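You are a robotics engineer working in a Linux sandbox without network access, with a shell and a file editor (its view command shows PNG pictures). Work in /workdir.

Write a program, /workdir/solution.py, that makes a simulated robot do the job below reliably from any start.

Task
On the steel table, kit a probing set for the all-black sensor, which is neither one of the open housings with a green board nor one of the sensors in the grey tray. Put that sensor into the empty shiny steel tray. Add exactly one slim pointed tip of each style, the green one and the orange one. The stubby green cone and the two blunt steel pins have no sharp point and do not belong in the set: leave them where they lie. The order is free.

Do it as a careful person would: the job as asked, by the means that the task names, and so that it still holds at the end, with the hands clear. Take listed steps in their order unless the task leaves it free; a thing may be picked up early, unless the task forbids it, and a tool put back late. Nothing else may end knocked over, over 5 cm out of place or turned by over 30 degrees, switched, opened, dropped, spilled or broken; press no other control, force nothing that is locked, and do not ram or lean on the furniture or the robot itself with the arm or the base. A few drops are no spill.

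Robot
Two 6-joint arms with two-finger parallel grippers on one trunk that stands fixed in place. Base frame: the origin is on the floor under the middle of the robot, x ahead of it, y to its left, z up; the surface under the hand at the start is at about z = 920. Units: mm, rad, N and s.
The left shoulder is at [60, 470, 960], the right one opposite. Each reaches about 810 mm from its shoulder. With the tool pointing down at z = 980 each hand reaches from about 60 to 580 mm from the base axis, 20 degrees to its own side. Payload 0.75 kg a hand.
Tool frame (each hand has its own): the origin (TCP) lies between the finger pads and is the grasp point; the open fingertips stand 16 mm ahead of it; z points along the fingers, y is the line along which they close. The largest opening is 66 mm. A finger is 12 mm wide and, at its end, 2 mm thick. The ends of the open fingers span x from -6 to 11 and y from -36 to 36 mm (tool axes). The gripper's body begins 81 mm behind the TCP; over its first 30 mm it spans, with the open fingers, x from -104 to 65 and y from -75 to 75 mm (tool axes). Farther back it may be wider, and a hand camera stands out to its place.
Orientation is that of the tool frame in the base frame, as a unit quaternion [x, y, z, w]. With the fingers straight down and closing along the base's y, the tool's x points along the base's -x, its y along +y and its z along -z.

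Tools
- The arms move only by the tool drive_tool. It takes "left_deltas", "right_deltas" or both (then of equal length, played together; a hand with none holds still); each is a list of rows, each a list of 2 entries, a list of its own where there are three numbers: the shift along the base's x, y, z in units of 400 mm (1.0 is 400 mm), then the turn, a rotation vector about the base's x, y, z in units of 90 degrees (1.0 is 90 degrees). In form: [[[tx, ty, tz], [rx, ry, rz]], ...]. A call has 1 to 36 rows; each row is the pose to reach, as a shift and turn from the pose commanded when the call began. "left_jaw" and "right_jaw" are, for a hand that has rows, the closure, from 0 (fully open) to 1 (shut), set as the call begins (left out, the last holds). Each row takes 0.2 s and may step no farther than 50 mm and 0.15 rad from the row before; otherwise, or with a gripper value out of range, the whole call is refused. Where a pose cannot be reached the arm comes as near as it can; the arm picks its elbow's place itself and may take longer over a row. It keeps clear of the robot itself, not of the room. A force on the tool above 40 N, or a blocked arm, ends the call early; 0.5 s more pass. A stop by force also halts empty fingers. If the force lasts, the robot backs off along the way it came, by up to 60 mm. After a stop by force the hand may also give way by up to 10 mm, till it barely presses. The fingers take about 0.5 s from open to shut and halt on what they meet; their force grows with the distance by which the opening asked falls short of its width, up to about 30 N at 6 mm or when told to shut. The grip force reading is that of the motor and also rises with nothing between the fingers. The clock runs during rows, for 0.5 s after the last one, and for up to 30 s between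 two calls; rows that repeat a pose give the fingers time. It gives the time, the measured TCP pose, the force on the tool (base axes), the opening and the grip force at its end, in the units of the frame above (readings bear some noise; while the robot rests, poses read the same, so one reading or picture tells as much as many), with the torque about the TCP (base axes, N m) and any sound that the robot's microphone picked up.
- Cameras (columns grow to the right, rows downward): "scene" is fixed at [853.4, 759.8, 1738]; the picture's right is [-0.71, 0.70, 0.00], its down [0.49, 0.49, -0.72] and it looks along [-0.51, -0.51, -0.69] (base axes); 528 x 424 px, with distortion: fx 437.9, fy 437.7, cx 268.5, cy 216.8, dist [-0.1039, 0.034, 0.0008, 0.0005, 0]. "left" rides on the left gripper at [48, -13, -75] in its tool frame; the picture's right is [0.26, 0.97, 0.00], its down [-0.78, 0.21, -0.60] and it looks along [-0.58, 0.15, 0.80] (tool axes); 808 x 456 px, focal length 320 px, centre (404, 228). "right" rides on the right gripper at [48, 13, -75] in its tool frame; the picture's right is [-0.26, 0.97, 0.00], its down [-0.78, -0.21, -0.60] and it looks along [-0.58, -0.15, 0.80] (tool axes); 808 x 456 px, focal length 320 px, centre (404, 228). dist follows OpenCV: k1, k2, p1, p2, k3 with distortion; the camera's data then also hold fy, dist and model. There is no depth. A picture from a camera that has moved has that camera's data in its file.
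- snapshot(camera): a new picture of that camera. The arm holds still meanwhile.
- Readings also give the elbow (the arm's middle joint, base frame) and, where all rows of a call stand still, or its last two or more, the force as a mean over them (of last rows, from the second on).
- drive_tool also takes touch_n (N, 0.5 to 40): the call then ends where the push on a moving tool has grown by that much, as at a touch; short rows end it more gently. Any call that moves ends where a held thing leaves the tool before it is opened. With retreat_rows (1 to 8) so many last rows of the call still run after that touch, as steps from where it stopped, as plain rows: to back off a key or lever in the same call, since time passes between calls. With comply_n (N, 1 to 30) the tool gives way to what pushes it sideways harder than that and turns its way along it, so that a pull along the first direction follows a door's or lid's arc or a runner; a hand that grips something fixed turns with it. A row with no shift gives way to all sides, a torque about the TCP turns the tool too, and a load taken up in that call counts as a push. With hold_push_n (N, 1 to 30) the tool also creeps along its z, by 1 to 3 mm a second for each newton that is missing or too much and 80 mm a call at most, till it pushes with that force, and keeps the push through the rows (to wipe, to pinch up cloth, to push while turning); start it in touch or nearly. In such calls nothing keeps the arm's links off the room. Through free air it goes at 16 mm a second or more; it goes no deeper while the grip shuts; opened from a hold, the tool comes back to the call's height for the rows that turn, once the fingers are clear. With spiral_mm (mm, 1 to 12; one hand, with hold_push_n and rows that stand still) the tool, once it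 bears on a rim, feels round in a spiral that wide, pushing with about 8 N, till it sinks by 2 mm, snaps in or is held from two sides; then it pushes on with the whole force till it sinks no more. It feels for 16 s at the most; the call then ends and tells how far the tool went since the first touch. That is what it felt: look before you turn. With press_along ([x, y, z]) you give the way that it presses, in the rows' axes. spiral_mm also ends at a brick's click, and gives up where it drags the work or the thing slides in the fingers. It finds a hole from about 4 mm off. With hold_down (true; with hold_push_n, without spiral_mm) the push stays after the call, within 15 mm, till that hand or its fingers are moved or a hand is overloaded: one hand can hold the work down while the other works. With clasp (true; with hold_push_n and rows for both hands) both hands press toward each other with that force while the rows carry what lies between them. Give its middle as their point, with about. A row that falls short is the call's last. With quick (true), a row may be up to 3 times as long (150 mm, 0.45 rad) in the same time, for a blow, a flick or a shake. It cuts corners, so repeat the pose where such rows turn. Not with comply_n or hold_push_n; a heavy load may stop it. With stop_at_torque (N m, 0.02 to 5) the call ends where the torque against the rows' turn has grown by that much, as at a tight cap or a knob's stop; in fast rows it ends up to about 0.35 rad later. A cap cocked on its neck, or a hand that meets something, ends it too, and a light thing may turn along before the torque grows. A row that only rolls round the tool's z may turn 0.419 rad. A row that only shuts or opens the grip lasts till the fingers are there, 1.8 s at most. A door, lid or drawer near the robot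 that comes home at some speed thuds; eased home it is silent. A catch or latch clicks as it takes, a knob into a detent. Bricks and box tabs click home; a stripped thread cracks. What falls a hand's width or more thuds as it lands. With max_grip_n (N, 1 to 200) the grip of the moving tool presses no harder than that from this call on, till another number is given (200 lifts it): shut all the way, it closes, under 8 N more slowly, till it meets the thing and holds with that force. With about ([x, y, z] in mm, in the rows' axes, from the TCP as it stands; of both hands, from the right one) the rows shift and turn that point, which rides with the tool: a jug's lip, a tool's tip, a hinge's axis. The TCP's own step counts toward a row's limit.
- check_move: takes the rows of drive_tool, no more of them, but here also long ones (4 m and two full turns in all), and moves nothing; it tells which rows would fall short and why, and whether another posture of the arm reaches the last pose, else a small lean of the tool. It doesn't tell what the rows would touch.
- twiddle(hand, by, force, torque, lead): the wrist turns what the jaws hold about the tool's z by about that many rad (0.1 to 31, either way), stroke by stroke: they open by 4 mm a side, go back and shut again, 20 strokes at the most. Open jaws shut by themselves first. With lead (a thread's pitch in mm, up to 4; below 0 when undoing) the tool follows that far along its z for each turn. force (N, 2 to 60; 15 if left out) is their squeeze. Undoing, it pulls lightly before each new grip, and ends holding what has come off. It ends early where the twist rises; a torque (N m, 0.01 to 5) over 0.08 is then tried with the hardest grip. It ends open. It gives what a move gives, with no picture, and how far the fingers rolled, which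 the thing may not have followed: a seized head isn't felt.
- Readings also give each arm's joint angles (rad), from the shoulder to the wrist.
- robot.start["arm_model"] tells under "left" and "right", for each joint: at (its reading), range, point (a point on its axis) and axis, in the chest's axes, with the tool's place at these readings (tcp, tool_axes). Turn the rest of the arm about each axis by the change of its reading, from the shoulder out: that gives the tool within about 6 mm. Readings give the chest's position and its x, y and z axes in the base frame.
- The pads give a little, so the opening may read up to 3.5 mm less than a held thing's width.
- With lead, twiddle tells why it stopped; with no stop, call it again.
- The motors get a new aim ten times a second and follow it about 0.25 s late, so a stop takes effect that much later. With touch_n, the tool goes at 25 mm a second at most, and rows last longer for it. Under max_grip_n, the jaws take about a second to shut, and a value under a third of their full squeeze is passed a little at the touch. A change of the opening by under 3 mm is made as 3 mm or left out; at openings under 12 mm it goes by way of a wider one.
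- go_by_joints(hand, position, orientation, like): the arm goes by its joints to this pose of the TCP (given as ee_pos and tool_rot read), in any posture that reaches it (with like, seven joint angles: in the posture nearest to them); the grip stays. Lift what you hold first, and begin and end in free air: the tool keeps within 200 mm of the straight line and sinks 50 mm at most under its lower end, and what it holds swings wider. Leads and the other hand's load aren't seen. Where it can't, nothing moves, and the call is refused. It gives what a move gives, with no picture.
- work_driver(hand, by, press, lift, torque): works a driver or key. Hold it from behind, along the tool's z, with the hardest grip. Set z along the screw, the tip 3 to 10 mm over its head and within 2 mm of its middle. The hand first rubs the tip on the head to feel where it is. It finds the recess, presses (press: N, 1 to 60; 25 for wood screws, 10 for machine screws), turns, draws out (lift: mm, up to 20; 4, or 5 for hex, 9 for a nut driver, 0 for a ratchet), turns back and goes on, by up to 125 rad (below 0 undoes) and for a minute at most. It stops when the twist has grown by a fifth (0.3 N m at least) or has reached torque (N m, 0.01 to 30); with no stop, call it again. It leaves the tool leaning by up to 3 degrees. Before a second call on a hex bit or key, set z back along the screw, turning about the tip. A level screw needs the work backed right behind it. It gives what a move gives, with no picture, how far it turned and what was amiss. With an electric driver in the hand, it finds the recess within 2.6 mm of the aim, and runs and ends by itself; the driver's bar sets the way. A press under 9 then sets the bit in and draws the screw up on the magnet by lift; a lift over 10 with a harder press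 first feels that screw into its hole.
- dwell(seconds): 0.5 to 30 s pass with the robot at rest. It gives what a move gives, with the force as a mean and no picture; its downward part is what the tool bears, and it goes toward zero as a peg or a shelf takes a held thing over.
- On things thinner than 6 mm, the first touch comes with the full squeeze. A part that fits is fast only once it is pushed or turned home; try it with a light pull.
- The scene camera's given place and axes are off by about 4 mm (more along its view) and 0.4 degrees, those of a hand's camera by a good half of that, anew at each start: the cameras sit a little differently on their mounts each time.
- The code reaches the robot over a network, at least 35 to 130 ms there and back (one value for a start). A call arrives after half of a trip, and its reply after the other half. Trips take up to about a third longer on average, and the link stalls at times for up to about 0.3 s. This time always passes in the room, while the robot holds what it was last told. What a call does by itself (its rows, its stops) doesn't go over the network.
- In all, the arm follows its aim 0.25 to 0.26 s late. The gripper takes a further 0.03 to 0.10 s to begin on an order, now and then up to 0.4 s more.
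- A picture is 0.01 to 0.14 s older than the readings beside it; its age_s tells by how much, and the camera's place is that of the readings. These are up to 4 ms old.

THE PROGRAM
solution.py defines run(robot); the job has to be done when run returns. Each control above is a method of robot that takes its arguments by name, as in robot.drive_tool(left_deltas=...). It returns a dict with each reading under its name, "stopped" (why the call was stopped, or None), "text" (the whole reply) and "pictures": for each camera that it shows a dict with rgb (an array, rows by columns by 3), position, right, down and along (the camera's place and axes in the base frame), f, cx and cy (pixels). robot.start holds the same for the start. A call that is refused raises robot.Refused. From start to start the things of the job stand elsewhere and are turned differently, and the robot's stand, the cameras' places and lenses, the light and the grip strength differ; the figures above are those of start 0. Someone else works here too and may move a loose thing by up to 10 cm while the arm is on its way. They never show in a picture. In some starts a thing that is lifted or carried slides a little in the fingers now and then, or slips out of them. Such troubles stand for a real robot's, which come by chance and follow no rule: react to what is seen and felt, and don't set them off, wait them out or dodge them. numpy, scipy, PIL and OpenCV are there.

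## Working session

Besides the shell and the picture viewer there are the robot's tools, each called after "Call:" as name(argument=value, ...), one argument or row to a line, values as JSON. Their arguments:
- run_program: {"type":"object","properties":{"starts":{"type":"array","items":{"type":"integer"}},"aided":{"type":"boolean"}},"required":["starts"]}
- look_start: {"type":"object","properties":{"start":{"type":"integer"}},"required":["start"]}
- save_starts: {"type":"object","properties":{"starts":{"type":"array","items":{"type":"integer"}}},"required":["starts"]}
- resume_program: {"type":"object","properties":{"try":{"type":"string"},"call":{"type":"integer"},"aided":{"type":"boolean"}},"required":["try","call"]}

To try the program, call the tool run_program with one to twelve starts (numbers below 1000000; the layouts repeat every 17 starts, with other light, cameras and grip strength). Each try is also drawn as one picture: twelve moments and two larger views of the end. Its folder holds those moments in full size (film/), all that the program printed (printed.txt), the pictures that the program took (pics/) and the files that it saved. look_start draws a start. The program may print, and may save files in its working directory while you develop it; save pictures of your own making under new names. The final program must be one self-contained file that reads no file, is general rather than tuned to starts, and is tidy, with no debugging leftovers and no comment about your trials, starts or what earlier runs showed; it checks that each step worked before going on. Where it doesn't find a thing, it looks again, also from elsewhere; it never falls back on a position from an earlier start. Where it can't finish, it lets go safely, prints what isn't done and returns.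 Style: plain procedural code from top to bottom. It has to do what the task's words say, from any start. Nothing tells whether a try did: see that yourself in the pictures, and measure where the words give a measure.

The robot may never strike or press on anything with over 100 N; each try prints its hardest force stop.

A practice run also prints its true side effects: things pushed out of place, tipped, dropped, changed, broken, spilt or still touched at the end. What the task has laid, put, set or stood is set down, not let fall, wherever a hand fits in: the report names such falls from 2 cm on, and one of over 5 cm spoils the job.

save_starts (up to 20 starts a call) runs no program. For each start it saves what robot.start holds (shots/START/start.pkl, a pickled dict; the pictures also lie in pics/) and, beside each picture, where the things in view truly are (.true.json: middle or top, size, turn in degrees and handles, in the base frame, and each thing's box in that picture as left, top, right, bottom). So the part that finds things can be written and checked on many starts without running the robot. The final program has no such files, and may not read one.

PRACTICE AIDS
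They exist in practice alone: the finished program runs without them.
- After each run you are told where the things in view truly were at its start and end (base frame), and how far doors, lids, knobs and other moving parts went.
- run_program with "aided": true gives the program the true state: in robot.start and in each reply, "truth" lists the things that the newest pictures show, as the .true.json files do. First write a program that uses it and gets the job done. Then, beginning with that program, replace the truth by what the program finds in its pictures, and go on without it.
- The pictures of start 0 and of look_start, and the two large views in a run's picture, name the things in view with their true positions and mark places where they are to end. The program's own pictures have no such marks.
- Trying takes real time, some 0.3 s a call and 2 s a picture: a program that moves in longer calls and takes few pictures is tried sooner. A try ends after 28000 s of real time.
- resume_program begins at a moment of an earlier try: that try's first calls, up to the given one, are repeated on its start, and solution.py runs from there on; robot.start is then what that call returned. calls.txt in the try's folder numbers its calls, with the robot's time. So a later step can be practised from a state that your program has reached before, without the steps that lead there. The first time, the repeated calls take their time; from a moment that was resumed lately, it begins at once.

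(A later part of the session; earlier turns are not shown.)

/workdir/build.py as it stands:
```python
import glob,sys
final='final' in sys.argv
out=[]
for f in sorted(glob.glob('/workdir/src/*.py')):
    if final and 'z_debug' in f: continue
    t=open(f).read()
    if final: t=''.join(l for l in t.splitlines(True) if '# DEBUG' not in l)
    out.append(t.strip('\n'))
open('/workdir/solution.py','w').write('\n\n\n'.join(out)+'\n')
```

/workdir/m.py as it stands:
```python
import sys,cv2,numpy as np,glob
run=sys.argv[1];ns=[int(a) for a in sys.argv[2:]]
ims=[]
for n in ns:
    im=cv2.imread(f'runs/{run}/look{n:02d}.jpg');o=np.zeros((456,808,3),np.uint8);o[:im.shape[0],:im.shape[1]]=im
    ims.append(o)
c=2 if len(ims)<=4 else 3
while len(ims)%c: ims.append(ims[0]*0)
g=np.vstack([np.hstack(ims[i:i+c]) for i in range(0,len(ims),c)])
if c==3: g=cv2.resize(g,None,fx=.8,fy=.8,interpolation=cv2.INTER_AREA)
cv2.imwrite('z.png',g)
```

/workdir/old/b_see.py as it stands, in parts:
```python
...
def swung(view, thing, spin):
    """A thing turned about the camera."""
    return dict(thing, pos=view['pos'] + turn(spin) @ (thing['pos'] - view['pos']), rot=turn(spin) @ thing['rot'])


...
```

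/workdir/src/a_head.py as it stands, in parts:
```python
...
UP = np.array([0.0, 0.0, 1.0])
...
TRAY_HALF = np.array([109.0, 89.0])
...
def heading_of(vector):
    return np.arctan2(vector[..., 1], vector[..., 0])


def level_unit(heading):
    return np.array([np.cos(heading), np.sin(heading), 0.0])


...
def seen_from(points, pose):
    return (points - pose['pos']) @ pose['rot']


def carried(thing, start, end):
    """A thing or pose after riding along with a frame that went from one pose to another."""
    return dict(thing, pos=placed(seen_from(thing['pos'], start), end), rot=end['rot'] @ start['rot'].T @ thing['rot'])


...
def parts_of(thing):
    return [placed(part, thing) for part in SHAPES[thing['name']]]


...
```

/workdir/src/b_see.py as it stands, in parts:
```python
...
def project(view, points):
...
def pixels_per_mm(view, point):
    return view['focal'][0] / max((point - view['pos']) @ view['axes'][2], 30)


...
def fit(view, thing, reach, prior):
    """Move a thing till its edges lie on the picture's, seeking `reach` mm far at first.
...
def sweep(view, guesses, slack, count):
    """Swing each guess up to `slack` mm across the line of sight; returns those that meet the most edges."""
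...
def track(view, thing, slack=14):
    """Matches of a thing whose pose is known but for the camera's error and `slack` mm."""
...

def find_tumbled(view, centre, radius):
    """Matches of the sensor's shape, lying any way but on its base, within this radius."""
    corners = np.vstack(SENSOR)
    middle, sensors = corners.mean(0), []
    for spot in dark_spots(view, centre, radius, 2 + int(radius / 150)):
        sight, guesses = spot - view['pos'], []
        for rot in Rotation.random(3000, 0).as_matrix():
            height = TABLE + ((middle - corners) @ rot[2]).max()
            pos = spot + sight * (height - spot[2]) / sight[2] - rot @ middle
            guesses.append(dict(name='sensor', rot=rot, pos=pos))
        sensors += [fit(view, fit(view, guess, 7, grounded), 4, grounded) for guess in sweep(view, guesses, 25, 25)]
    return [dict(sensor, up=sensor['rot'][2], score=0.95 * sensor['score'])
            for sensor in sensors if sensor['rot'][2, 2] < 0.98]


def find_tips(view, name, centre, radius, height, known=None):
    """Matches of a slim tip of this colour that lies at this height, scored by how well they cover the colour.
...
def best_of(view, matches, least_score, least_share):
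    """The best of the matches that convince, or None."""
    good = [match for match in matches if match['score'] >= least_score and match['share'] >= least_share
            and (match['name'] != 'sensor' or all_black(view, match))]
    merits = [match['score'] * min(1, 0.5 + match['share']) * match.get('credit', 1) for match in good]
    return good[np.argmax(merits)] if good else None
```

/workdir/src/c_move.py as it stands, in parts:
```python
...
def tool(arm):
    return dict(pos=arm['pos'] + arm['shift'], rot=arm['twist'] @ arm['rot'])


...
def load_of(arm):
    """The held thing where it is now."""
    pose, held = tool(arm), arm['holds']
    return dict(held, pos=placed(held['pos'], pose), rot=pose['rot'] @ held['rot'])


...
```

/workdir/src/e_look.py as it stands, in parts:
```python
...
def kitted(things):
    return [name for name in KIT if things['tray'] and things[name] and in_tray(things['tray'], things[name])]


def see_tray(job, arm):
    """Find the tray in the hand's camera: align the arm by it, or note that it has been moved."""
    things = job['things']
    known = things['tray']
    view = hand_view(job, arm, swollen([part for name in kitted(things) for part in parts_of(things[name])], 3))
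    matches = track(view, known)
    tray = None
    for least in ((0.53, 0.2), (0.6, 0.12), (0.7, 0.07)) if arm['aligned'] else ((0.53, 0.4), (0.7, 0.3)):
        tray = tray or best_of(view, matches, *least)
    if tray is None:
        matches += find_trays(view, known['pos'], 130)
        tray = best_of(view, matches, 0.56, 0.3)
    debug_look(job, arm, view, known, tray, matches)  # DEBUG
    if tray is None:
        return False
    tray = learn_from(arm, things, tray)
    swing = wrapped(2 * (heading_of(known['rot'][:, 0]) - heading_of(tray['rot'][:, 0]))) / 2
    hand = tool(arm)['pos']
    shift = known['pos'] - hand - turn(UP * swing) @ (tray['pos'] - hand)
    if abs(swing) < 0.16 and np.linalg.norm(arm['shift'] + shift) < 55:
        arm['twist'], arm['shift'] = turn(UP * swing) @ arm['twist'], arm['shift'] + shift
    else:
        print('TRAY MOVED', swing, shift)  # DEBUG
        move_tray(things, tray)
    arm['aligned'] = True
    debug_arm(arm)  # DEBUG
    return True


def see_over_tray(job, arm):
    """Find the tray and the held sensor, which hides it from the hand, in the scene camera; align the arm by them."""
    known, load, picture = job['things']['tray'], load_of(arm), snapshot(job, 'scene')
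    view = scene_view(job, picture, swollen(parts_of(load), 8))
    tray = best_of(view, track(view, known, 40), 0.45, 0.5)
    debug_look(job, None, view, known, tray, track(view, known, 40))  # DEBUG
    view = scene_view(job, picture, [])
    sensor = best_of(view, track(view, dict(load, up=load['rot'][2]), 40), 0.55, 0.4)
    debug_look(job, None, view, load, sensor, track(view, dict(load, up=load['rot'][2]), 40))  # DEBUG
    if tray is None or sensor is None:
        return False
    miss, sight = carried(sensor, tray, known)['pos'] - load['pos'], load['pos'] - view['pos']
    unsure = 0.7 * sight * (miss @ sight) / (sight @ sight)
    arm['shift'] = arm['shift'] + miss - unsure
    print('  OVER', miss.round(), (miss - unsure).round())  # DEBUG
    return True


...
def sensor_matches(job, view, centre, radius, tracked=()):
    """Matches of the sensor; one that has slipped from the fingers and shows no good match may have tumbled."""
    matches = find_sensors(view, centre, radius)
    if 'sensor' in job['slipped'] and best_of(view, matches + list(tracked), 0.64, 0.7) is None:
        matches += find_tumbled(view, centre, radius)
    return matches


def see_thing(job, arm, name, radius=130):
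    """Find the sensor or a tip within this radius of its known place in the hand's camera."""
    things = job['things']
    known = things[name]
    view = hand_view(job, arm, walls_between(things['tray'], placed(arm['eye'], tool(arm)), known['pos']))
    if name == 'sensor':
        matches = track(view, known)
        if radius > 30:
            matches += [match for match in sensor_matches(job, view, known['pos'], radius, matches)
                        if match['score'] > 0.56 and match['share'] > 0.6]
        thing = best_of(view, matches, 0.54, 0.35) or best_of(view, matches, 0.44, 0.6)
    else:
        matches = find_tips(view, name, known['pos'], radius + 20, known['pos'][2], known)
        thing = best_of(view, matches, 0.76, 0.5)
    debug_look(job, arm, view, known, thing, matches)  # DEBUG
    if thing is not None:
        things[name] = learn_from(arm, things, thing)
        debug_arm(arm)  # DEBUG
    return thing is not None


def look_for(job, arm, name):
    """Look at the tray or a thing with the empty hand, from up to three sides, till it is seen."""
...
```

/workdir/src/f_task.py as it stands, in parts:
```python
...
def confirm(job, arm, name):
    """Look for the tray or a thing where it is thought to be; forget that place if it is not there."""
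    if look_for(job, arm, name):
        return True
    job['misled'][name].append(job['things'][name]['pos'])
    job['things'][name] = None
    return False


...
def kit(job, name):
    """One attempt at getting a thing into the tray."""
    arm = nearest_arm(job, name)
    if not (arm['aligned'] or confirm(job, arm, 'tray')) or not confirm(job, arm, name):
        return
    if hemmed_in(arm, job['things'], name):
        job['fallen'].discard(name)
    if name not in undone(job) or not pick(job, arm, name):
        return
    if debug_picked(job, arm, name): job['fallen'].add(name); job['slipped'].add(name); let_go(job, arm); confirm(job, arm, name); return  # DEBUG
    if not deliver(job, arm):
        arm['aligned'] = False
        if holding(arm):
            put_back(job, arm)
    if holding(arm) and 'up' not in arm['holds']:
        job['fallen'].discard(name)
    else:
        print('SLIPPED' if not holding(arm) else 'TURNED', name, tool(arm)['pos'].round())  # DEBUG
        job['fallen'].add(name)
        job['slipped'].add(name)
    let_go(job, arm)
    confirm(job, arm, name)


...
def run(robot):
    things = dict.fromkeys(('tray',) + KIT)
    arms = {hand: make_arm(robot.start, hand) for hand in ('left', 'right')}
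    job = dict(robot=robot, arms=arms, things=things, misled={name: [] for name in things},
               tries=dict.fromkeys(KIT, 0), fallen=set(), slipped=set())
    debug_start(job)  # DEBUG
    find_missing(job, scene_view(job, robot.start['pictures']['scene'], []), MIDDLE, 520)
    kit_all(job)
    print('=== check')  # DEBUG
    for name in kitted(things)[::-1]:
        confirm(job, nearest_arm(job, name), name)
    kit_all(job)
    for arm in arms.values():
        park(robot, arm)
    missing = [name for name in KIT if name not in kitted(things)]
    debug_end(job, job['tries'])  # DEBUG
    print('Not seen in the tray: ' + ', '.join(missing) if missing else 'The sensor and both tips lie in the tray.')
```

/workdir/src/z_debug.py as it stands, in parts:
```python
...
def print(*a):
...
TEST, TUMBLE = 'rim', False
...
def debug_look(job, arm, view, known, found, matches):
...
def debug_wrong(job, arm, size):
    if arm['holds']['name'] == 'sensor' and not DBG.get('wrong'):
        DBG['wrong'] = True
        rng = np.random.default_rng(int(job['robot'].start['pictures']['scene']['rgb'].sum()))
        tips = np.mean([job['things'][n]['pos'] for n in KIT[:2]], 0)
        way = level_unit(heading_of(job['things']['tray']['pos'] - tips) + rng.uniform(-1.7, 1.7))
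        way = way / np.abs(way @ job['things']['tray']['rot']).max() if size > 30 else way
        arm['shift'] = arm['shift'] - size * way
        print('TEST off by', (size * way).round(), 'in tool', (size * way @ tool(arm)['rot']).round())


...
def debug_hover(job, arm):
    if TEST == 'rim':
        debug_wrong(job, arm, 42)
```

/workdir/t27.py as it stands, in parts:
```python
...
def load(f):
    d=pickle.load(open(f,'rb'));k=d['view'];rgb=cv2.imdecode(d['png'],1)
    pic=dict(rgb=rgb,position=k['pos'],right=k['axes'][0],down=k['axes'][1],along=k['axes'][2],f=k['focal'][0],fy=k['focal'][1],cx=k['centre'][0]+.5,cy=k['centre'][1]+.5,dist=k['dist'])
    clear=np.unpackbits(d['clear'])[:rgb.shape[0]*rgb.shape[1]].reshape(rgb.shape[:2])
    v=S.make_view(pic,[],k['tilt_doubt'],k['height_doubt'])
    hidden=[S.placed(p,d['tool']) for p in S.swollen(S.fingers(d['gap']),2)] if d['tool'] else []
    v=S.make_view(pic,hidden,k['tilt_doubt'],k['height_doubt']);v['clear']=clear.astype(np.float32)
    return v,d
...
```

View /workdir/z.png

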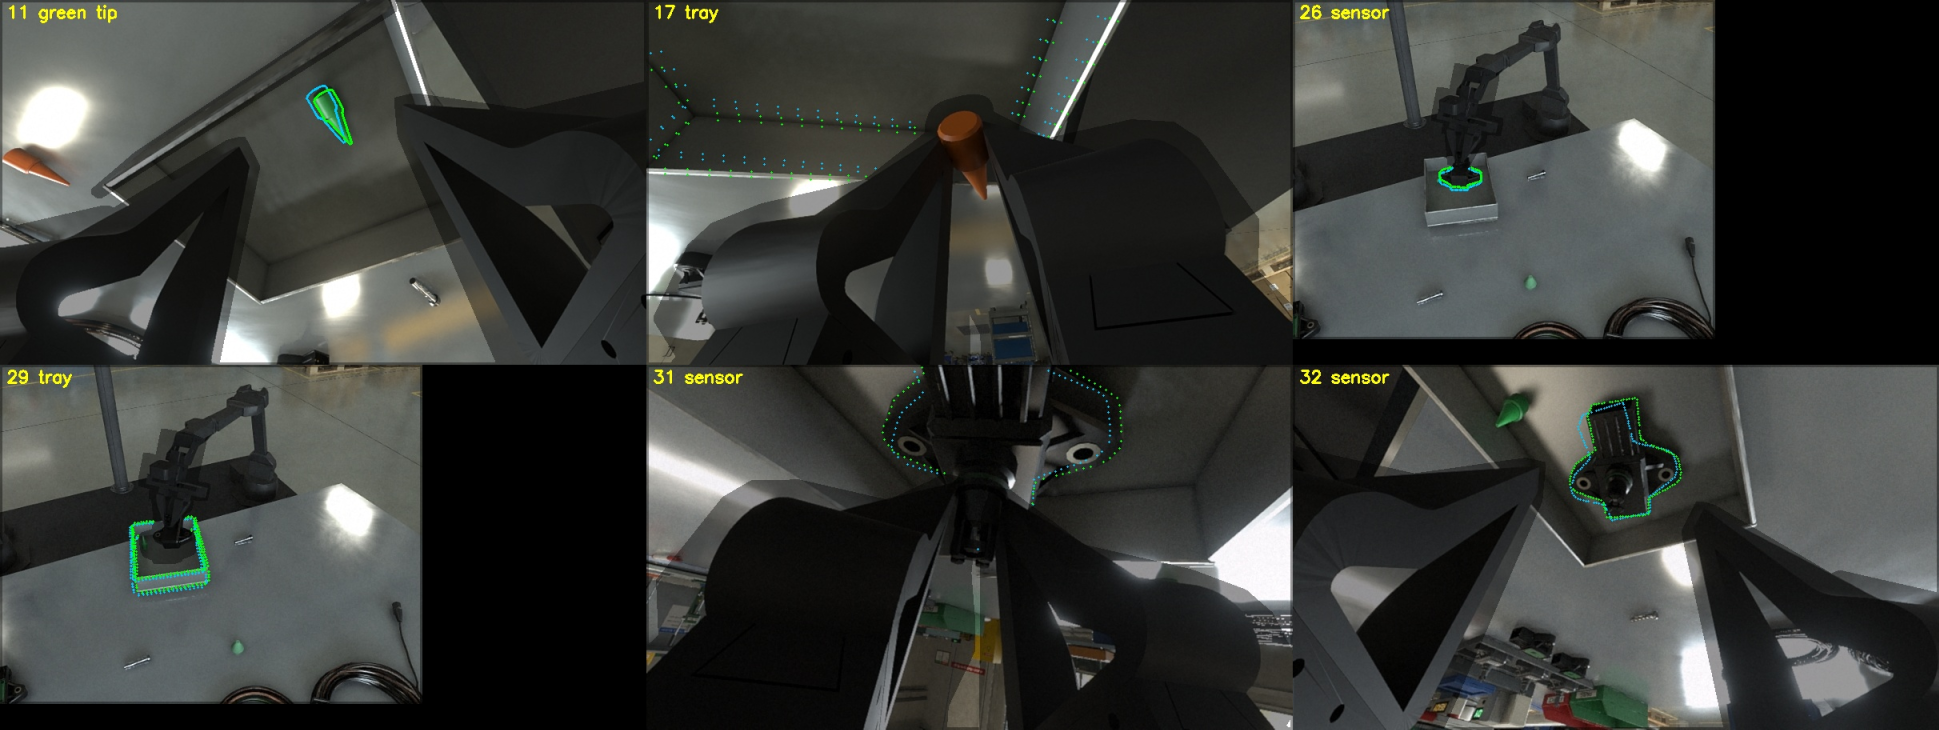

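```bash
cd /workdir && cat > ed.py <<'E'
def edit(p,*pairs):
    t=open(p).read()
    for a,b in pairs:
        assert t.count(a)==1,(p,a,t.count(a));t=t.replace(a,b)
    open(p,'w').write(t)
E
python - <<'E'
from ed import edit
edit('src/b_see.py',
('''def find_tumbled(view''','''def fit_tilted(view, guesses):
    """Matches of the sensor's shape, off its base, near these guesses."""
    sensors = [fit(view, fit(view, guess, 7, grounded), 4, grounded) for guess in guesses]
    return [dict(sensor, up=sensor['rot'][2], score=0.95 * sensor['score'])
            for sensor in sensors if sensor['rot'][2, 2] < 0.98]


def find_leaning(view, sensor):
    """Clear matches of the sensor near its known pose, but propped up on one side."""
    ways = [level_unit(heading) for heading in np.radians(np.arange(0, 360, 30))]
    guesses = [swung(sensor, sensor['pos'] + 45 * way, 0.5 * np.cross(UP, way)) for way in ways]
    return [match for match in fit_tilted(view, sweep(view, guesses, 45, 8)) if clearly_tilted(match)]


def clearly_tilted(thing):
    return 'up' in thing and thing['up'][2] < 0.95 and thing['score'] > 0.66


def find_tumbled(view'''),
('''        sensors += [fit(view, fit(view, guess, 7, grounded), 4, grounded) for guess in sweep(view, guesses, 25, 25)]
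    return [dict(sensor, up=sensor['rot'][2], score=0.95 * sensor['score'])
            for sensor in sensors if sensor['rot'][2, 2] < 0.98]
''','''        sensors += fit_tilted(view, sweep(view, guesses, 25, 25))
    return sensors
'''))
edit('src/e_look.py',
("""    sensor = best_of(view, track(view, dict(load, up=load['rot'][2]), 40), 0.55, 0.4)
    debug_look(job, None, view, load, sensor, track(view, dict(load, up=load['rot'][2]), 40))  # DEBUG
""","""    matches = track(view, dict(load, up=load['rot'][2]), 40)
    sensor = best_of(view, matches, 0.55, 0.4) or best_of(view, matches, 0.68, 0.28)
    debug_look(job, None, view, load, sensor, matches)  # DEBUG
"""),
("""    miss, sight = carried(sensor, tray, known)['pos'] - load['pos'], load['pos'] - view['pos']
    unsure = 0.7 * sight * (miss @ sight) / (sight @ sight)
""","""    miss = carried(sensor, tray, known)['pos'] - load['pos']
    sight = (load['pos'] - view['pos']) / np.linalg.norm(load['pos'] - view['pos'])
    unsure = sight * np.clip(0.7 * miss @ sight, -8, 8)         # the picture tells little along the line of sight
"""),
("""                        if match['score'] > 0.56 and match['share'] > 0.6]
""","""                        if match['score'] > 0.56 and match['share'] > 0.6]
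            if name in kitted(things):
                matches += [match for match in find_leaning(view, known) if match['share'] > 0.8]
"""),
("one that has slipped from the fingers and shows no good match may have tumbled","one that has got lost before and shows no good match may have tumbled"),
("job['slipped']","job['lost']"))
edit('src/f_task.py',
("""    if look_for(job, arm, name):
        return True
    job['misled'][name].append(job['things'][name]['pos'])
    job['things'][name] = None
    return False
""","""    things = job['things']
    if not look_for(job, arm, name):
        job['misled'][name].append(things[name]['pos'])
        job['lost'].add(name)
        things[name] = None
    elif clearly_tilted(things[name]):
        print('TURNED: seen tilted')  # DEBUG
        job['fallen'].add(name)
    return things[name] is not None
"""),
("    if not (arm['aligned'] or confirm(job, arm, 'tray')) or not confirm(job, arm, name):","    if not confirm(job, arm, 'tray') or not confirm(job, arm, name):"),
("job['slipped'].add(name); let_go","job['lost'].add(name); let_go"),
("        job['slipped'].add(name)\n","        job['lost'].add(name)\n"),
("slipped=set()","lost=set()"))
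edit('src/z_debug.py',
("""        way = way / np.abs(way @ job['things']['tray']['rot']).max() if size > 30 else way
""","""        if TEST == 'rim':
            tray, along = job['things']['tray'], level_unit(heading_of(tool(arm)['rot'][:, 2]))
            corners = seen_from(np.vstack(parts_of(load_of(arm))), tray)
            axis = np.abs(along @ tray['rot']).argmax()
            side = np.sign(corners[:, 0].mean()) if axis == 0 else rng.choice([-1, 1])
            way, size = side * tray['rot'][:, axis], TRAY_HALF[axis] - (side * corners[:, axis]).max() + 9
"""))
E
python build.py
```

```text
(no output)
```

Call:
run_program(
  starts=[1038,2018,1040,1041,1042,1043,1044,1045],
)

```text
start 1038: the program ran to its end; ended at 353 s after 168 calls; force stops 0; side effects: none; picture: runs/025_start1038/film.png
truly, at the start (base frame, mm): pressure sensor middle [623.0, 149.0, 957.0], turned -175.0 degrees; steel tray middle [330.0, -14.0, 945.0], turned -8.0 degrees; dosing nozzle middle [510.0, -217.0, 927.0], turned 0.0 degrees; dosing nozzle middle [410.0, -217.0, 927.0], turned 0.0 degrees; tumbling cone middle [706.0, 11.0, 932.0], turned -169.0 degrees; eight millimetre gauge pin middle [631.0, -213.0, 925.0], turned 0.0 degrees; nine millimetre gauge pin middle [371.0, 177.0, 926.0], turned 0.0 degrees
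truly, at the end (base frame, mm): pressure sensor middle [319.0, 5.0, 961.0], turned 156.0 degrees; steel tray middle [332.0, 3.0, 945.0], turned -8.0 degrees; dosing nozzle middle [408.0, 72.0, 931.0], turned -93.0 degrees; dosing nozzle middle [390.0, 56.0, 931.0], turned 98.0 degrees; tumbling cone middle [706.0, 11.0, 932.0], turned -169.0 degrees; eight millimetre gauge pin middle [631.0, -213.0, 925.0], turned 0.0 degrees; nine millimetre gauge pin middle [371.0, 177.0, 926.0], turned 0.0 degrees; staked housing middle [590.0, -485.0, 937.0], turned -95.0 degrees; returned sensor middle [590.0, -660.0, 961.0], turned 1.0 degrees; staked housing middle [730.0, -515.0, 937.0], turned -94.0 degrees
TEST off by [ 9. 57.  0.] in tool [ 38.  35. -24.]
TURNED in the grip [ 0. 43. -1.]
END [4, 2, 2] looks 64 clock 353.1 force 31 cpu 58 [[-69.0, -74.0], [-53.0, -85.0], [13.0, -16.0]]

start 2018: the program ran to its end; ended at 215 s after 116 calls; force stops 0; side effects: none; picture: runs/025_start2018/film.png
truly, at the start (base frame, mm): pressure sensor middle [544.0, 265.0, 957.0], turned -49.0 degrees; steel tray middle [447.0, 28.0, 945.0], turned -28.0 degrees; dosing nozzle middle [560.0, -167.0, 927.0], turned 0.0 degrees; dosing nozzle middle [460.0, -167.0, 927.0], turned 0.0 degrees; tumbling cone middle [674.0, -50.0, 932.0], turned -5.0 degrees; eight millimetre gauge pin middle [681.0, -163.0, 925.0], turned 0.0 degrees; nine millimetre gauge pin middle [421.0, 227.0, 926.0], turned 0.0 degrees
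truly, at the end (base frame, mm): pressure sensor middle [495.0, 8.0, 961.0], turned -66.0 degrees; steel tray middle [478.0, 13.0, 945.0], turned -31.0 degrees; dosing nozzle middle [449.0, 76.0, 931.0], turned -25.0 degrees; dosing nozzle middle [421.0, 17.0, 931.0], turned -32.0 degrees; tumbling cone middle [674.0, -50.0, 932.0], turned -5.0 degrees; eight millimetre gauge pin middle [681.0, -163.0, 925.0], turned 0.0 degrees; nine millimetre gauge pin middle [421.0, 227.0, 926.0], turned 0.0 degrees; staked housing middle [640.0, -435.0, 937.0], turned -95.0 degrees; returned sensor middle [640.0, -610.0, 961.0], turned 1.0 degrees
TEST off by [ 30. -15.   0.] in tool [-25.  13.  18.]
TURNED in the grip [ -1. -33.   2.]
END [1, 1, 2] looks 45 clock 214.7 force 32 cpu 32 [[60.0, 28.0], [64.0, -36.0], [-11.0, -14.0]]

start 1040: the program ran to its end; ended at 221 s after 113 calls; force stops 0; side effects: none; picture: runs/025_start1040/film.png
truly, at the start (base frame, mm): pressure sensor middle [605.0, 283.0, 957.0], turned -83.0 degrees; steel tray middle [345.0, -55.0, 945.0], turned 8.0 degrees; dosing nozzle middle [510.0, -217.0, 927.0], turned 0.0 degrees; dosing nozzle middle [410.0, -217.0, 927.0], turned 0.0 degrees; tumbling cone middle [732.0, -205.0, 932.0], turned -177.0 degrees; eight millimetre gauge pin middle [631.0, -213.0, 925.0], turned 0.0 degrees; nine millimetre gauge pin middle [371.0, 177.0, 926.0], turned 0.0 degrees
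truly, at the end (base frame, mm): pressure sensor middle [298.0, -93.0, 961.0], turned -127.0 degrees; steel tray middle [336.0, -81.0, 945.0], turned 16.0 degrees; dosing nozzle middle [391.0, -20.0, 931.0], turned -18.0 degrees; dosing nozzle middle [399.0, -89.0, 931.0], turned 9.0 degrees; tumbling cone middle [732.0, -205.0, 932.0], turned -177.0 degrees; eight millimetre gauge pin middle [631.0, -213.0, 925.0], turned 0.0 degrees; nine millimetre gauge pin middle [371.0, 177.0, 926.0], turned 0.0 degrees; staked housing middle [590.0, -485.0, 937.0], turned -95.0 degrees; returned sensor middle [590.0, -660.0, 961.0], turned 1.0 degrees
TEST off by [  7. -54.   0.] in tool [-43. -18.  28.]
TURNED in the grip [  6. -35.   4.]
TRAY MOVED -0.008411743816113981 [6.94 3.27 0.  ]
END [1, 1, 2] looks 41 clock 220.9 force 36 cpu 29 [[63.0, -50.0], [55.0, 21.0], [-40.0, -23.0]]

start 1041: the program ran to its end; ended at 182 s after 96 calls; force stops 0; side effects: none; picture: runs/025_start1041/film.png
truly, at the start (base frame, mm): pressure sensor middle [688.0, 233.0, 957.0], turned 151.0 degrees; steel tray middle [383.0, 69.0, 945.0], turned -12.0 degrees; dosing nozzle middle [560.0, -167.0, 927.0], turned 0.0 degrees; dosing nozzle middle [460.0, -167.0, 927.0], turned 0.0 degrees; tumbling cone middle [684.0, 50.0, 932.0], turned -82.0 degrees; eight millimetre gauge pin middle [681.0, -163.0, 925.0], turned 0.0 degrees; nine millimetre gauge pin middle [421.0, 227.0, 926.0], turned 0.0 degrees
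truly, at the end (base frame, mm): pressure sensor middle [437.0, 55.0, 961.0], turned 130.0 degrees; steel tray middle [401.0, 59.0, 945.0], turned -10.0 degrees; dosing nozzle middle [373.0, 116.0, 931.0], turned -19.0 degrees; dosing nozzle middle [323.0, 73.0, 931.0], turned 172.0 degrees; tumbling cone middle [684.0, 50.0, 932.0], turned -82.0 degrees; eight millimetre gauge pin middle [681.0, -163.0, 925.0], turned 0.0 degrees; nine millimetre gauge pin middle [421.0, 227.0, 926.0], turned 0.0 degrees; staked housing middle [640.0, -435.0, 937.0], turned -95.0 degrees; returned sensor middle [640.0, -610.0, 961.0], turned 1.0 degrees
TEST off by [ 45. -10.   0.] in tool [-27.  28.  25.]
END [1, 1, 1] looks 36 clock 181.9 force 34 cpu 26 [[80.0, 21.0], [44.0, -33.0], [-34.0, 1.0]]

start 1042: the program ran to its end; ended at 241 s after 125 calls; force stops 0; side effects: none; picture: runs/025_start1042/film.png
truly, at the start (base frame, mm): pressure sensor middle [673.0, 278.0, 957.0], turned 78.0 degrees; steel tray middle [412.0, 115.0, 945.0], turned -68.0 degrees; dosing nozzle middle [560.0, -67.0, 927.0], turned 0.0 degrees; dosing nozzle middle [460.0, -67.0, 927.0], turned 0.0 degrees; tumbling cone middle [723.0, 110.0, 932.0], turned -19.0 degrees; eight millimetre gauge pin middle [681.0, -63.0, 925.0], turned 0.0 degrees; nine millimetre gauge pin middle [421.0, 327.0, 926.0], turned 0.0 degrees
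truly, at the end (base frame, mm): pressure sensor middle [397.0, 159.0, 961.0], turned 23.0 degrees; steel tray middle [403.0, 140.0, 945.0], turned -63.0 degrees; dosing nozzle middle [465.0, 106.0, 931.0], turned -61.0 degrees; dosing nozzle middle [400.0, 66.0, 931.0], turned -51.0 degrees; tumbling cone middle [723.0, 110.0, 932.0], turned -19.0 degrees; eight millimetre gauge pin middle [681.0, -63.0, 925.0], turned 0.0 degrees; nine millimetre gauge pin middle [421.0, 327.0, 926.0], turned 0.0 degrees; returned sensor middle [640.0, -510.0, 961.0], turned 1.0 degrees; staked housing middle [640.0, -335.0, 937.0], turned -95.0 degrees
TEST off by [-20.  51.  -0.] in tool [ 42.  17. -31.]
END [1, 1, 2] looks 43 clock 241.3 force 31 cpu 32 [[-71.0, 43.0], [-55.0, -29.0], [22.0, 3.0]]

start 1043: the program ran to its end; ended at 212 s after 111 calls; force stops 0; side effects: none; picture: runs/025_start1043/film.png
truly, at the start (base frame, mm): pressure sensor middle [667.0, 204.0, 957.0], turned -50.0 degrees; steel tray middle [427.0, -64.0, 945.0], turned -169.0 degrees; dosing nozzle middle [510.0, -217.0, 927.0], turned 0.0 degrees; dosing nozzle middle [410.0, -217.0, 927.0], turned 0.0 degrees; tumbling cone middle [660.0, -20.0, 932.0], turned 47.0 degrees; eight millimetre gauge pin middle [631.0, -213.0, 925.0], turned 0.0 degrees; nine millimetre gauge pin middle [371.0, 177.0, 926.0], turned 0.0 degrees
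truly, at the end (base frame, mm): pressure sensor middle [454.0, -57.0, 961.0], turned -80.0 degrees; steel tray middle [422.0, -61.0, 945.0], turned -169.0 degrees; dosing nozzle middle [356.0, -32.0, 931.0], turned -74.0 degrees; dosing nozzle middle [377.0, -106.0, 931.0], turned 20.0 degrees; tumbling cone middle [660.0, -20.0, 932.0], turned 47.0 degrees; eight millimetre gauge pin middle [631.0, -213.0, 925.0], turned 0.0 degrees; nine millimetre gauge pin middle [371.0, 177.0, 926.0], turned 0.0 degrees; staked housing middle [590.0, -485.0, 937.0], turned -95.0 degrees; returned sensor middle [590.0, -660.0, 961.0], turned 1.0 degrees; staked housing middle [730.0, -515.0, 937.0], turned -94.0 degrees
TEST off by [  9. -46.  -0.] in tool [-30. -24.  27.]
   UNREACHABLE [ 455.  -49. 1066.]
END [2, 1, 1] looks 44 clock 211.5 force 34 cpu 26 [[-53.0, -43.0], [-69.0, 46.0], [30.0, 3.0]]

start 1044: the program crashed; ended at 196 s after 93 calls; force stops 0; side effects: built is still touched; picture: runs/025_start1044/film.png
truly, at the start (base frame, mm): pressure sensor middle [472.0, 136.0, 957.0], turned -89.0 degrees; steel tray middle [398.0, -86.0, 945.0], turned 0.0 degrees; dosing nozzle middle [510.0, -217.0, 927.0], turned 0.0 degrees; dosing nozzle middle [410.0, -217.0, 927.0], turned 0.0 degrees; tumbling cone middle [704.0, 5.0, 932.0], turned 102.0 degrees; eight millimetre gauge pin middle [631.0, -213.0, 925.0], turned 0.0 degrees; nine millimetre gauge pin middle [371.0, 177.0, 926.0], turned 0.0 degrees; staked housing middle [590.0, -485.0, 937.0], turned -95.0 degrees
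truly, at the end (base frame, mm): pressure sensor middle [384.0, -74.0, 1040.0], turned -109.0 degrees; steel tray middle [397.0, -86.0, 945.0], turned 0.0 degrees; dosing nozzle middle [346.0, -128.0, 931.0], turned 0.0 degrees; dosing nozzle middle [410.0, -217.0, 927.0], turned 0.0 degrees; tumbling cone middle [704.0, 5.0, 932.0], turned 102.0 degrees; eight millimetre gauge pin middle [631.0, -213.0, 925.0], turned 0.0 degrees; nine millimetre gauge pin middle [371.0, 177.0, 926.0], turned 0.0 degrees; staked housing middle [590.0, -485.0, 937.0], turned -95.0 degrees; returned sensor middle [590.0, -660.0, 961.0], turned 1.0 degrees; staked housing middle [730.0, -515.0, 937.0], turned -94.0 degrees; returned sensor middle [710.0, -660.0, 961.0], turned 2.0 degrees
STOP left stopped in row 6 (left hand): the held thing left the tool; the commanded pose is now the measured one 155.0
SLIPPED sensor [ 466.  136. 1058.]
Traceback (most recent call last):
  File "solution.py", line 1395, in run
    kit_all(job)
    ~~~~~~~^^^^^
  File "solution.py", line 1385, in kit_all
    kit(job, name)
    ~~~^^^^^^^^^^^
  File "solution.py", line 1361, in kit
    if not deliver(job, arm):
           ~~~~~~~^^^^^^^^^^
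  File "solution.py", line 1288, in deliver
    if hover(job, arm, place, attempt > 0):
       ~~~~~^^^^^^^^^^^^^^^^^^^^^^^^^^^^^^
  File "solution.py", line 1265, in hover
    debug_hover(job, arm)  # DEBUG
    ~~~~~~~~~~~^^^^^^^^^^
  File "solution.py", line 1529, in debug_hover
    debug_wrong(job, arm, 42)
    ~~~~~~~~~~~^^^^^^^^^^^^^^
  File "solution.py", line 1510, in debug_wrong
    tips = np.mean([job['things'][n]['pos'] for n in KIT[:2]], 0)
                    ~~~~~~~~~~~~~~~~^^^^^^^
TypeError: 'NoneType' object is not subscriptable

start 1045: the program ran to its end; ended at 185 s after 93 calls; force stops 0; side effects: none; picture: runs/025_start1045/film.png
truly, at the start (base frame, mm): pressure sensor middle [591.0, 317.0, 957.0], turned 63.0 degrees; steel tray middle [401.0, 40.0, 945.0], turned -109.0 degrees; dosing nozzle middle [560.0, -167.0, 927.0], turned 0.0 degrees; dosing nozzle middle [460.0, -167.0, 927.0], turned 0.0 degrees; tumbling cone middle [754.0, 73.0, 932.0], turned 140.0 degrees; eight millimetre gauge pin middle [681.0, -163.0, 925.0], turned 0.0 degrees; nine millimetre gauge pin middle [421.0, 227.0, 926.0], turned 0.0 degrees
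truly, at the end (base frame, mm): pressure sensor middle [354.0, 117.0, 961.0], turned 13.0 degrees; steel tray middle [364.0, 65.0, 945.0], turned -110.0 degrees; dosing nozzle middle [387.0, 20.0, 931.0], turned -83.0 degrees; dosing nozzle middle [303.0, 25.0, 931.0], turned -15.0 degrees; tumbling cone middle [754.0, 73.0, 932.0], turned 140.0 degrees; eight millimetre gauge pin middle [681.0, -163.0, 925.0], turned 0.0 degrees; nine millimetre gauge pin middle [421.0, 227.0, 926.0], turned 0.0 degrees; staked housing middle [640.0, -435.0, 937.0], turned -95.0 degrees; returned sensor middle [640.0, -610.0, 961.0], turned 1.0 degrees
TEST off by [-41.  14.  -0.] in tool [ 25. -31. -17.]
END [1, 1, 1] looks 36 clock 184.8 force 32 cpu 26 [[-68.0, 40.0], [-30.0, 21.0], [45.0, 20.0]]
```

```bash
cd /workdir && grep -v 'force\|   move' runs/025_start1044/log.txt | head -30 | cut -c1-140; for s in 1038 1043; do echo == $s; grep '===\|NONE\|TEST\|gripped\|  grasp' runs/025_start$s/log.txt | cut -c1-110; done; python m.py 025_start1044 2 5 6 7 8 9
```

```text
  look 1 t=0 wide tray: [395.  -85.3 919.8] yaw 1 tilt 0.0 score 0.57 share 1.00
  look 2 t=0 wide green tip: [704.6   4.2 928. ] yaw -165 tilt 0.0 score 0.48 share 1.00
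  look 3 t=0 wide orange tip: [ 500.7 -234.7  928. ] yaw 83 tilt 0.0 score 0.79 share 1.00
  look 4 t=0 wide sensor: [464.6 137.2 920. ] yaw -90 tilt 0.0 score 0.75 share 1.00
=== kit green tip 1
  look 5 t=14 left tray: [404.9 -80.8 917.8] yaw 1 tilt 2.4 score 0.73 share 0.66 moved [ 9.9  4.6 -2.2]
      twist [-2.3  0.7 -0.1] shift [-7.8  2.  -0.5]
  look 6 t=18 left green tip: NONE 0.57/1.00/0.00 0.57/1.00/0.00 0.56/1.00/0.00
  look 7 t=22 left green tip: NONE 
  look 8 t=31 left green tip: NONE 0.55/1.00/0.00 0.55/1.00/0.00 0.54/1.00/0.00
=== kit green tip 2
  look 9 t=36 wide green tip: [704.7   3.9 928. ] yaw -169 tilt 0.0 score 0.47 share 1.00
  look 10 t=40 left tray: [394.6 -84.7 921.3] yaw 1 tilt 0.5 score 0.73 share 0.65 moved [-0.4  0.6  1.3]
      twist [-2.6  0.2 -0.1] shift [-8.7  2.1 -2.8]
  look 11 t=44 left green tip: NONE 0.57/1.00/0.00 0.56/1.00/0.00 0.55/1.00/0.00
  look 12 t=48 left green tip: NONE 0.16/1.00/0.00 0.16/1.00/0.00 0.16/1.00/0.00
  look 13 t=57 left green tip: NONE 0.61/1.00/0.00 0.61/1.00/0.00 0.61/1.00/0.00
=== kit green tip 3
  look 14 t=62 wide green tip: [704.3   4.  928. ] yaw -168 tilt 0.0 score 0.48 share 1.00
  look 15 t=67 left tray: [394.9 -84.6 920.4] yaw 1 tilt 0.3 score 0.74 share 0.67 moved [-0.1  0.7  0.4]
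      twist [-2.9  0.1 -0.1] shift [-9.   2.2 -3.8]
  look 16 t=70 left green tip: NONE 0.57/1.00/0.00 0.55/1.00/0.00 0.55/1.00/0.00
  look 17 t=75 left green tip: NONE 0.25/1.00/0.00 0.25/1.00/0.00 0.25/1.00/0.00
  look 18 t=83 left green tip: NONE 0.51/1.00/0.00 0.51/1.00/0.00 0.49/1.00/0.00
=== kit orange tip 1
  look 19 t=92 right tray: [ 404.5 -102.8  902.7] yaw -3 tilt 3.2 score 0.65 share 0.72 moved [  9.5 -17.5 -17.3]
      twist [ 2.1 -2.4  3.4] shift [-13.2   5.3  11.1]
  look 20 t=95 right orange tip: [ 501.6 -229.7  933.9] yaw 90 tilt 0.6 score 1.01 share 1.00 moved [0.9 5.  5.9]
      twist [ 1.8 -1.9  3.4] shift [-13.2   5.3   5.5]
  grasp [ 501. -227.  936.] lean 1.0 cost 0.4 [0. 0. 0.] 0
== 1038
=== kit green tip 1
  grasp [ 408. -218.  936.] lean 1.0 cost 0.3 [0. 0. 0.] 0
  gripped green tip 13.6 [ 3.1 -0.1  8. ]
=== kit orange tip 1
  grasp [ 507. -219.  936.] lean 1.0 cost 0.3 [0. 0. 0.] 0
  gripped orange tip 13.6 [2.  0.9 7.1]
=== kit sensor 1
  grasp [621. 146. 987.] lean 33.0 cost 0.0 [ 0  0 59] 2
  gripped sensor 17.1 [ 7.5 -0.5 11.7]
TEST off by [ 9. 57.  0.] in tool [ 38.  35. -24.]
=== kit sensor 2
  grasp [606. 206. 987.] lean 33.0 cost 0.0 [ 0  0 59] 2
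  gripped sensor 17.1 [3.2 0.8 9.4]
=== check
  look 42 t=228 right green tip: NONE 
  look 43 t=231 right green tip: NONE 
  look 44 t=236 right green tip: NONE 
=== kit green tip 2
  look 47 t=248 left green tip: NONE 0.63/1.00/0.00 0.63/1.00/0.00 0.63/1.00/0.00
  look 48 t=253 left green tip: NONE 0.16/1.00/0.00 0.16/1.00/0.00 0.14/1.00/0.00
  look 49 t=262 left green tip: NONE 0.62/1.00/0.00 0.62/1.00/0.00 0.62/1.00/0.00
=== kit green tip 3
  look 52 t=276 left green tip: NONE 0.63/1.00/0.00 0.63/1.00/0.00 0.62/1.00/0.00
  look 53 t=280 left green tip: NONE 
  look 54 t=289 left green tip: NONE 0.63/1.00/0.00 0.63/1.00/0.00 0.62/1.00/0.00
=== kit orange tip 2
  look 56 t=296 left orange tip: NONE 
=== kit green tip 4
  look 58 t=314 wide green tip: NONE 0.39/1.00/0.00 0.39/1.00/0.00 0.39/1.00/0.00
  look 59 t=316 wide ?: NONE 
  look 60 t=319 wide green tip: NONE 0.60/0.29/0.00 0.14/0.61/0.00 0.14/0.60/0.00
  look 63 t=333 left green tip: NONE 
== 1043
=== kit green tip 1
  grasp [ 408. -218.  936.] lean 1.0 cost 0.3 [0. 0. 0.] 0
  look 7 t=20 right green tip: NONE 
  look 8 t=27 right green tip: NONE 
  look 9 t=30 right green tip: NONE 
  look 10 t=35 right green tip: NONE 
=== kit green tip 2
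  grasp [ 325. -249.  936.] lean 1.0 cost 0.6 [0. 0. 0.] 0
  gripped green tip 13.5 [ 2.1 -1.6 11.1]
=== kit orange tip 1
  grasp [ 511. -217.  936.] lean 1.0 cost 0.4 [0. 0. 0.] 0
  gripped orange tip 13.8 [ 2.9 -2.9 10.6]
=== kit sensor 1
  grasp [671. 216. 987.] lean 42.0 cost 0.4 [ 0  0 59] 2
  gripped sensor 17.1 [ 3.1 -0.9  6.3]
TEST off by [  9. -46.  -0.] in tool [-30. -24.  27.]
  look 35 t=167 left tray: NONE 0.66/0.23/0.00 0.50/0.19/0.00 0.50/0.19/0.00
  look 36 t=171 left tray: NONE 0.81/0.13/0.00 0.47/0.23/0.00 0.21/0.18/0.00
  look 40 t=182 left sensor: NONE 0.47/0.34/1.47 0.45/0.36/1.47 0.45/0.35/1.47
=== check
```

View /workdir/z.png

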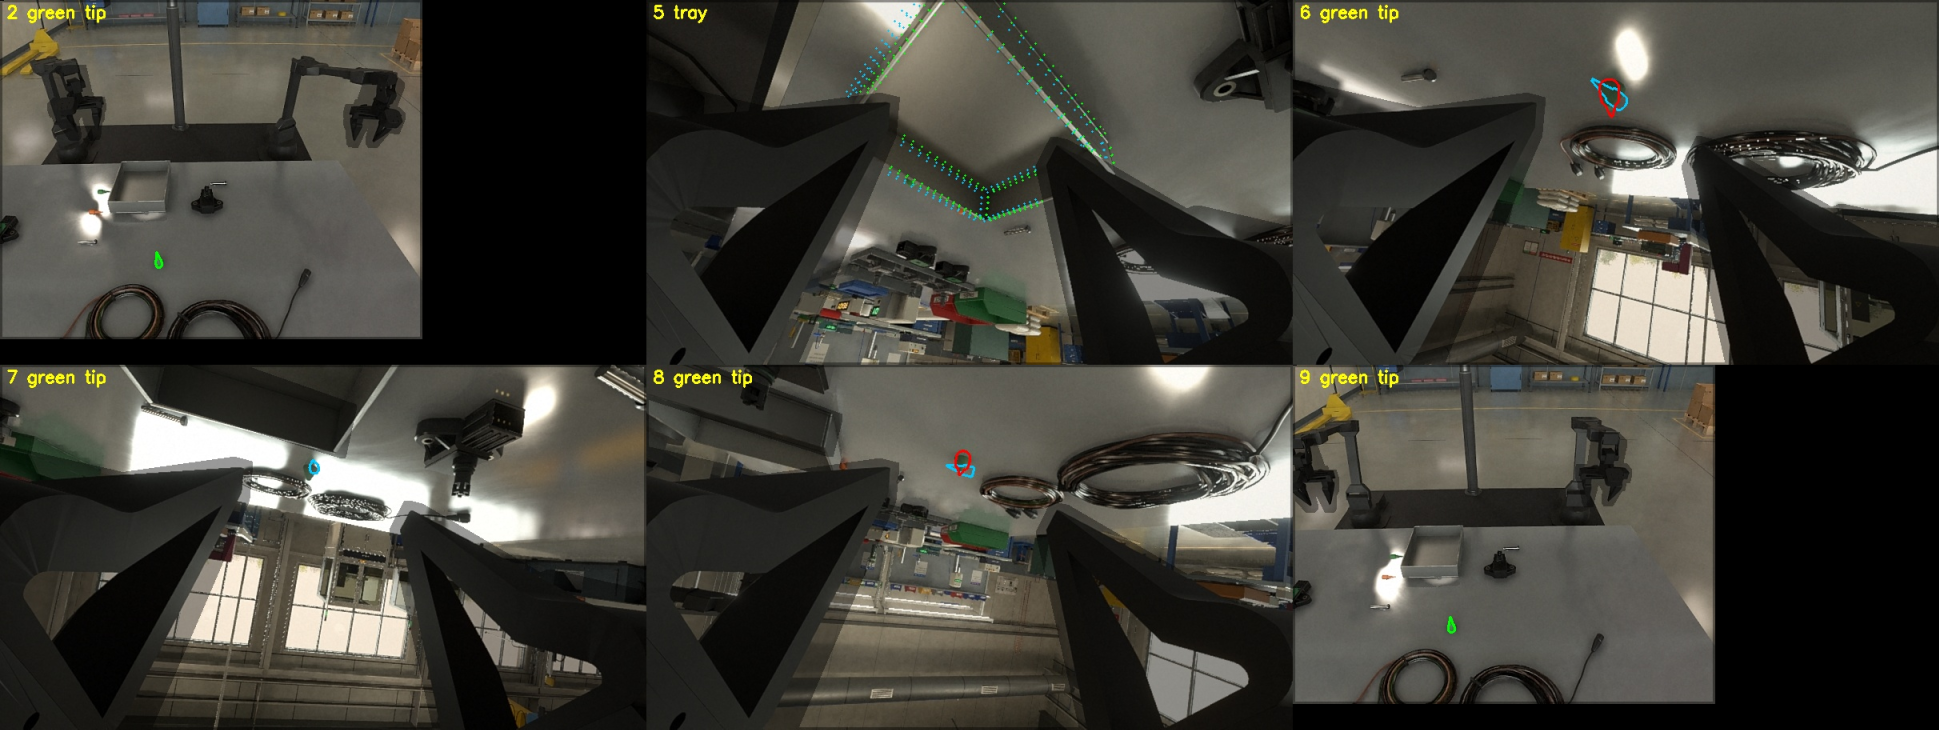

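```bash
cd /workdir && cat > t43.py <<'E'
import numpy as np,cv2,solution as S
from t27 import load
rows=[]
for n in (2,9):
    v,d=load(f'runs/025_start1044/look{n:02d}.pkl')
    ms=S.find_tips(v,'green tip',S.MIDDLE,520,928.)
    print(sorted({(round(float(m['score']),2),*m['pos'][:2].round().tolist()) for m in ms})[::-1][:12])
    u=S.project(v,np.array([430,-225,928.])).astype(int);sl=np.s_[u[1]-25:u[1]+25,u[0]-30:u[0]+30]
    print(v['green'][sl].max(),(v['green'][sl]>.15).sum(),S.pixels_per_mm(v,np.array([430,-225,928.])))
    g=lambda a:np.dstack([np.clip(a*255,0,255).astype(np.uint8)]*3)
    rows.append(np.hstack([v['rgb'][sl][...,::-1],g(v['green'][sl]*2),g(v['green'][sl]>.15),g(v['vivid'][sl]*3)]))
cv2.imwrite('z.png',cv2.resize(np.vstack(rows),None,fx=7,fy=7,interpolation=cv2.INTER_NEAREST))
E
python t43.py; ls shots | tr '\n' ' '; ls shots/0 shots/0/pics
```

```text
[(0.48, 705.0, 4.0), (0.47, 705.0, 4.0), (0.41, 704.0, 4.0), (0.41, 392.0, -220.0), (0.39, 393.0, -232.0), (0.38, 393.0, -232.0), (0.26, 392.0, -241.0), (0.01, 377.0, -236.0), (0.01, 376.0, -237.0)]
0.34226647 39 0.3729636488558919
[(0.46, 705.0, 4.0), (0.45, 705.0, 4.0), (0.43, 704.0, 4.0), (0.42, 704.0, 4.0), (0.41, 399.0, -235.0), (0.4, 399.0, -235.0), (0.35, 401.0, -236.0), (0.34, 400.0, -236.0)]
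0.3774402 43 0.3729636488558919
0 1 10 11 12 13 14 15 16 17 18 19 2 2018 3 4 5 6 7 8 9 shots/0:
pics
start.pkl

shots/0/pics:
000_left.json
000_left.png
000_left.true.json
000_right.json
000_right.png
000_right.true.json
000_scene.json
000_scene.png
000_scene.true.json
```

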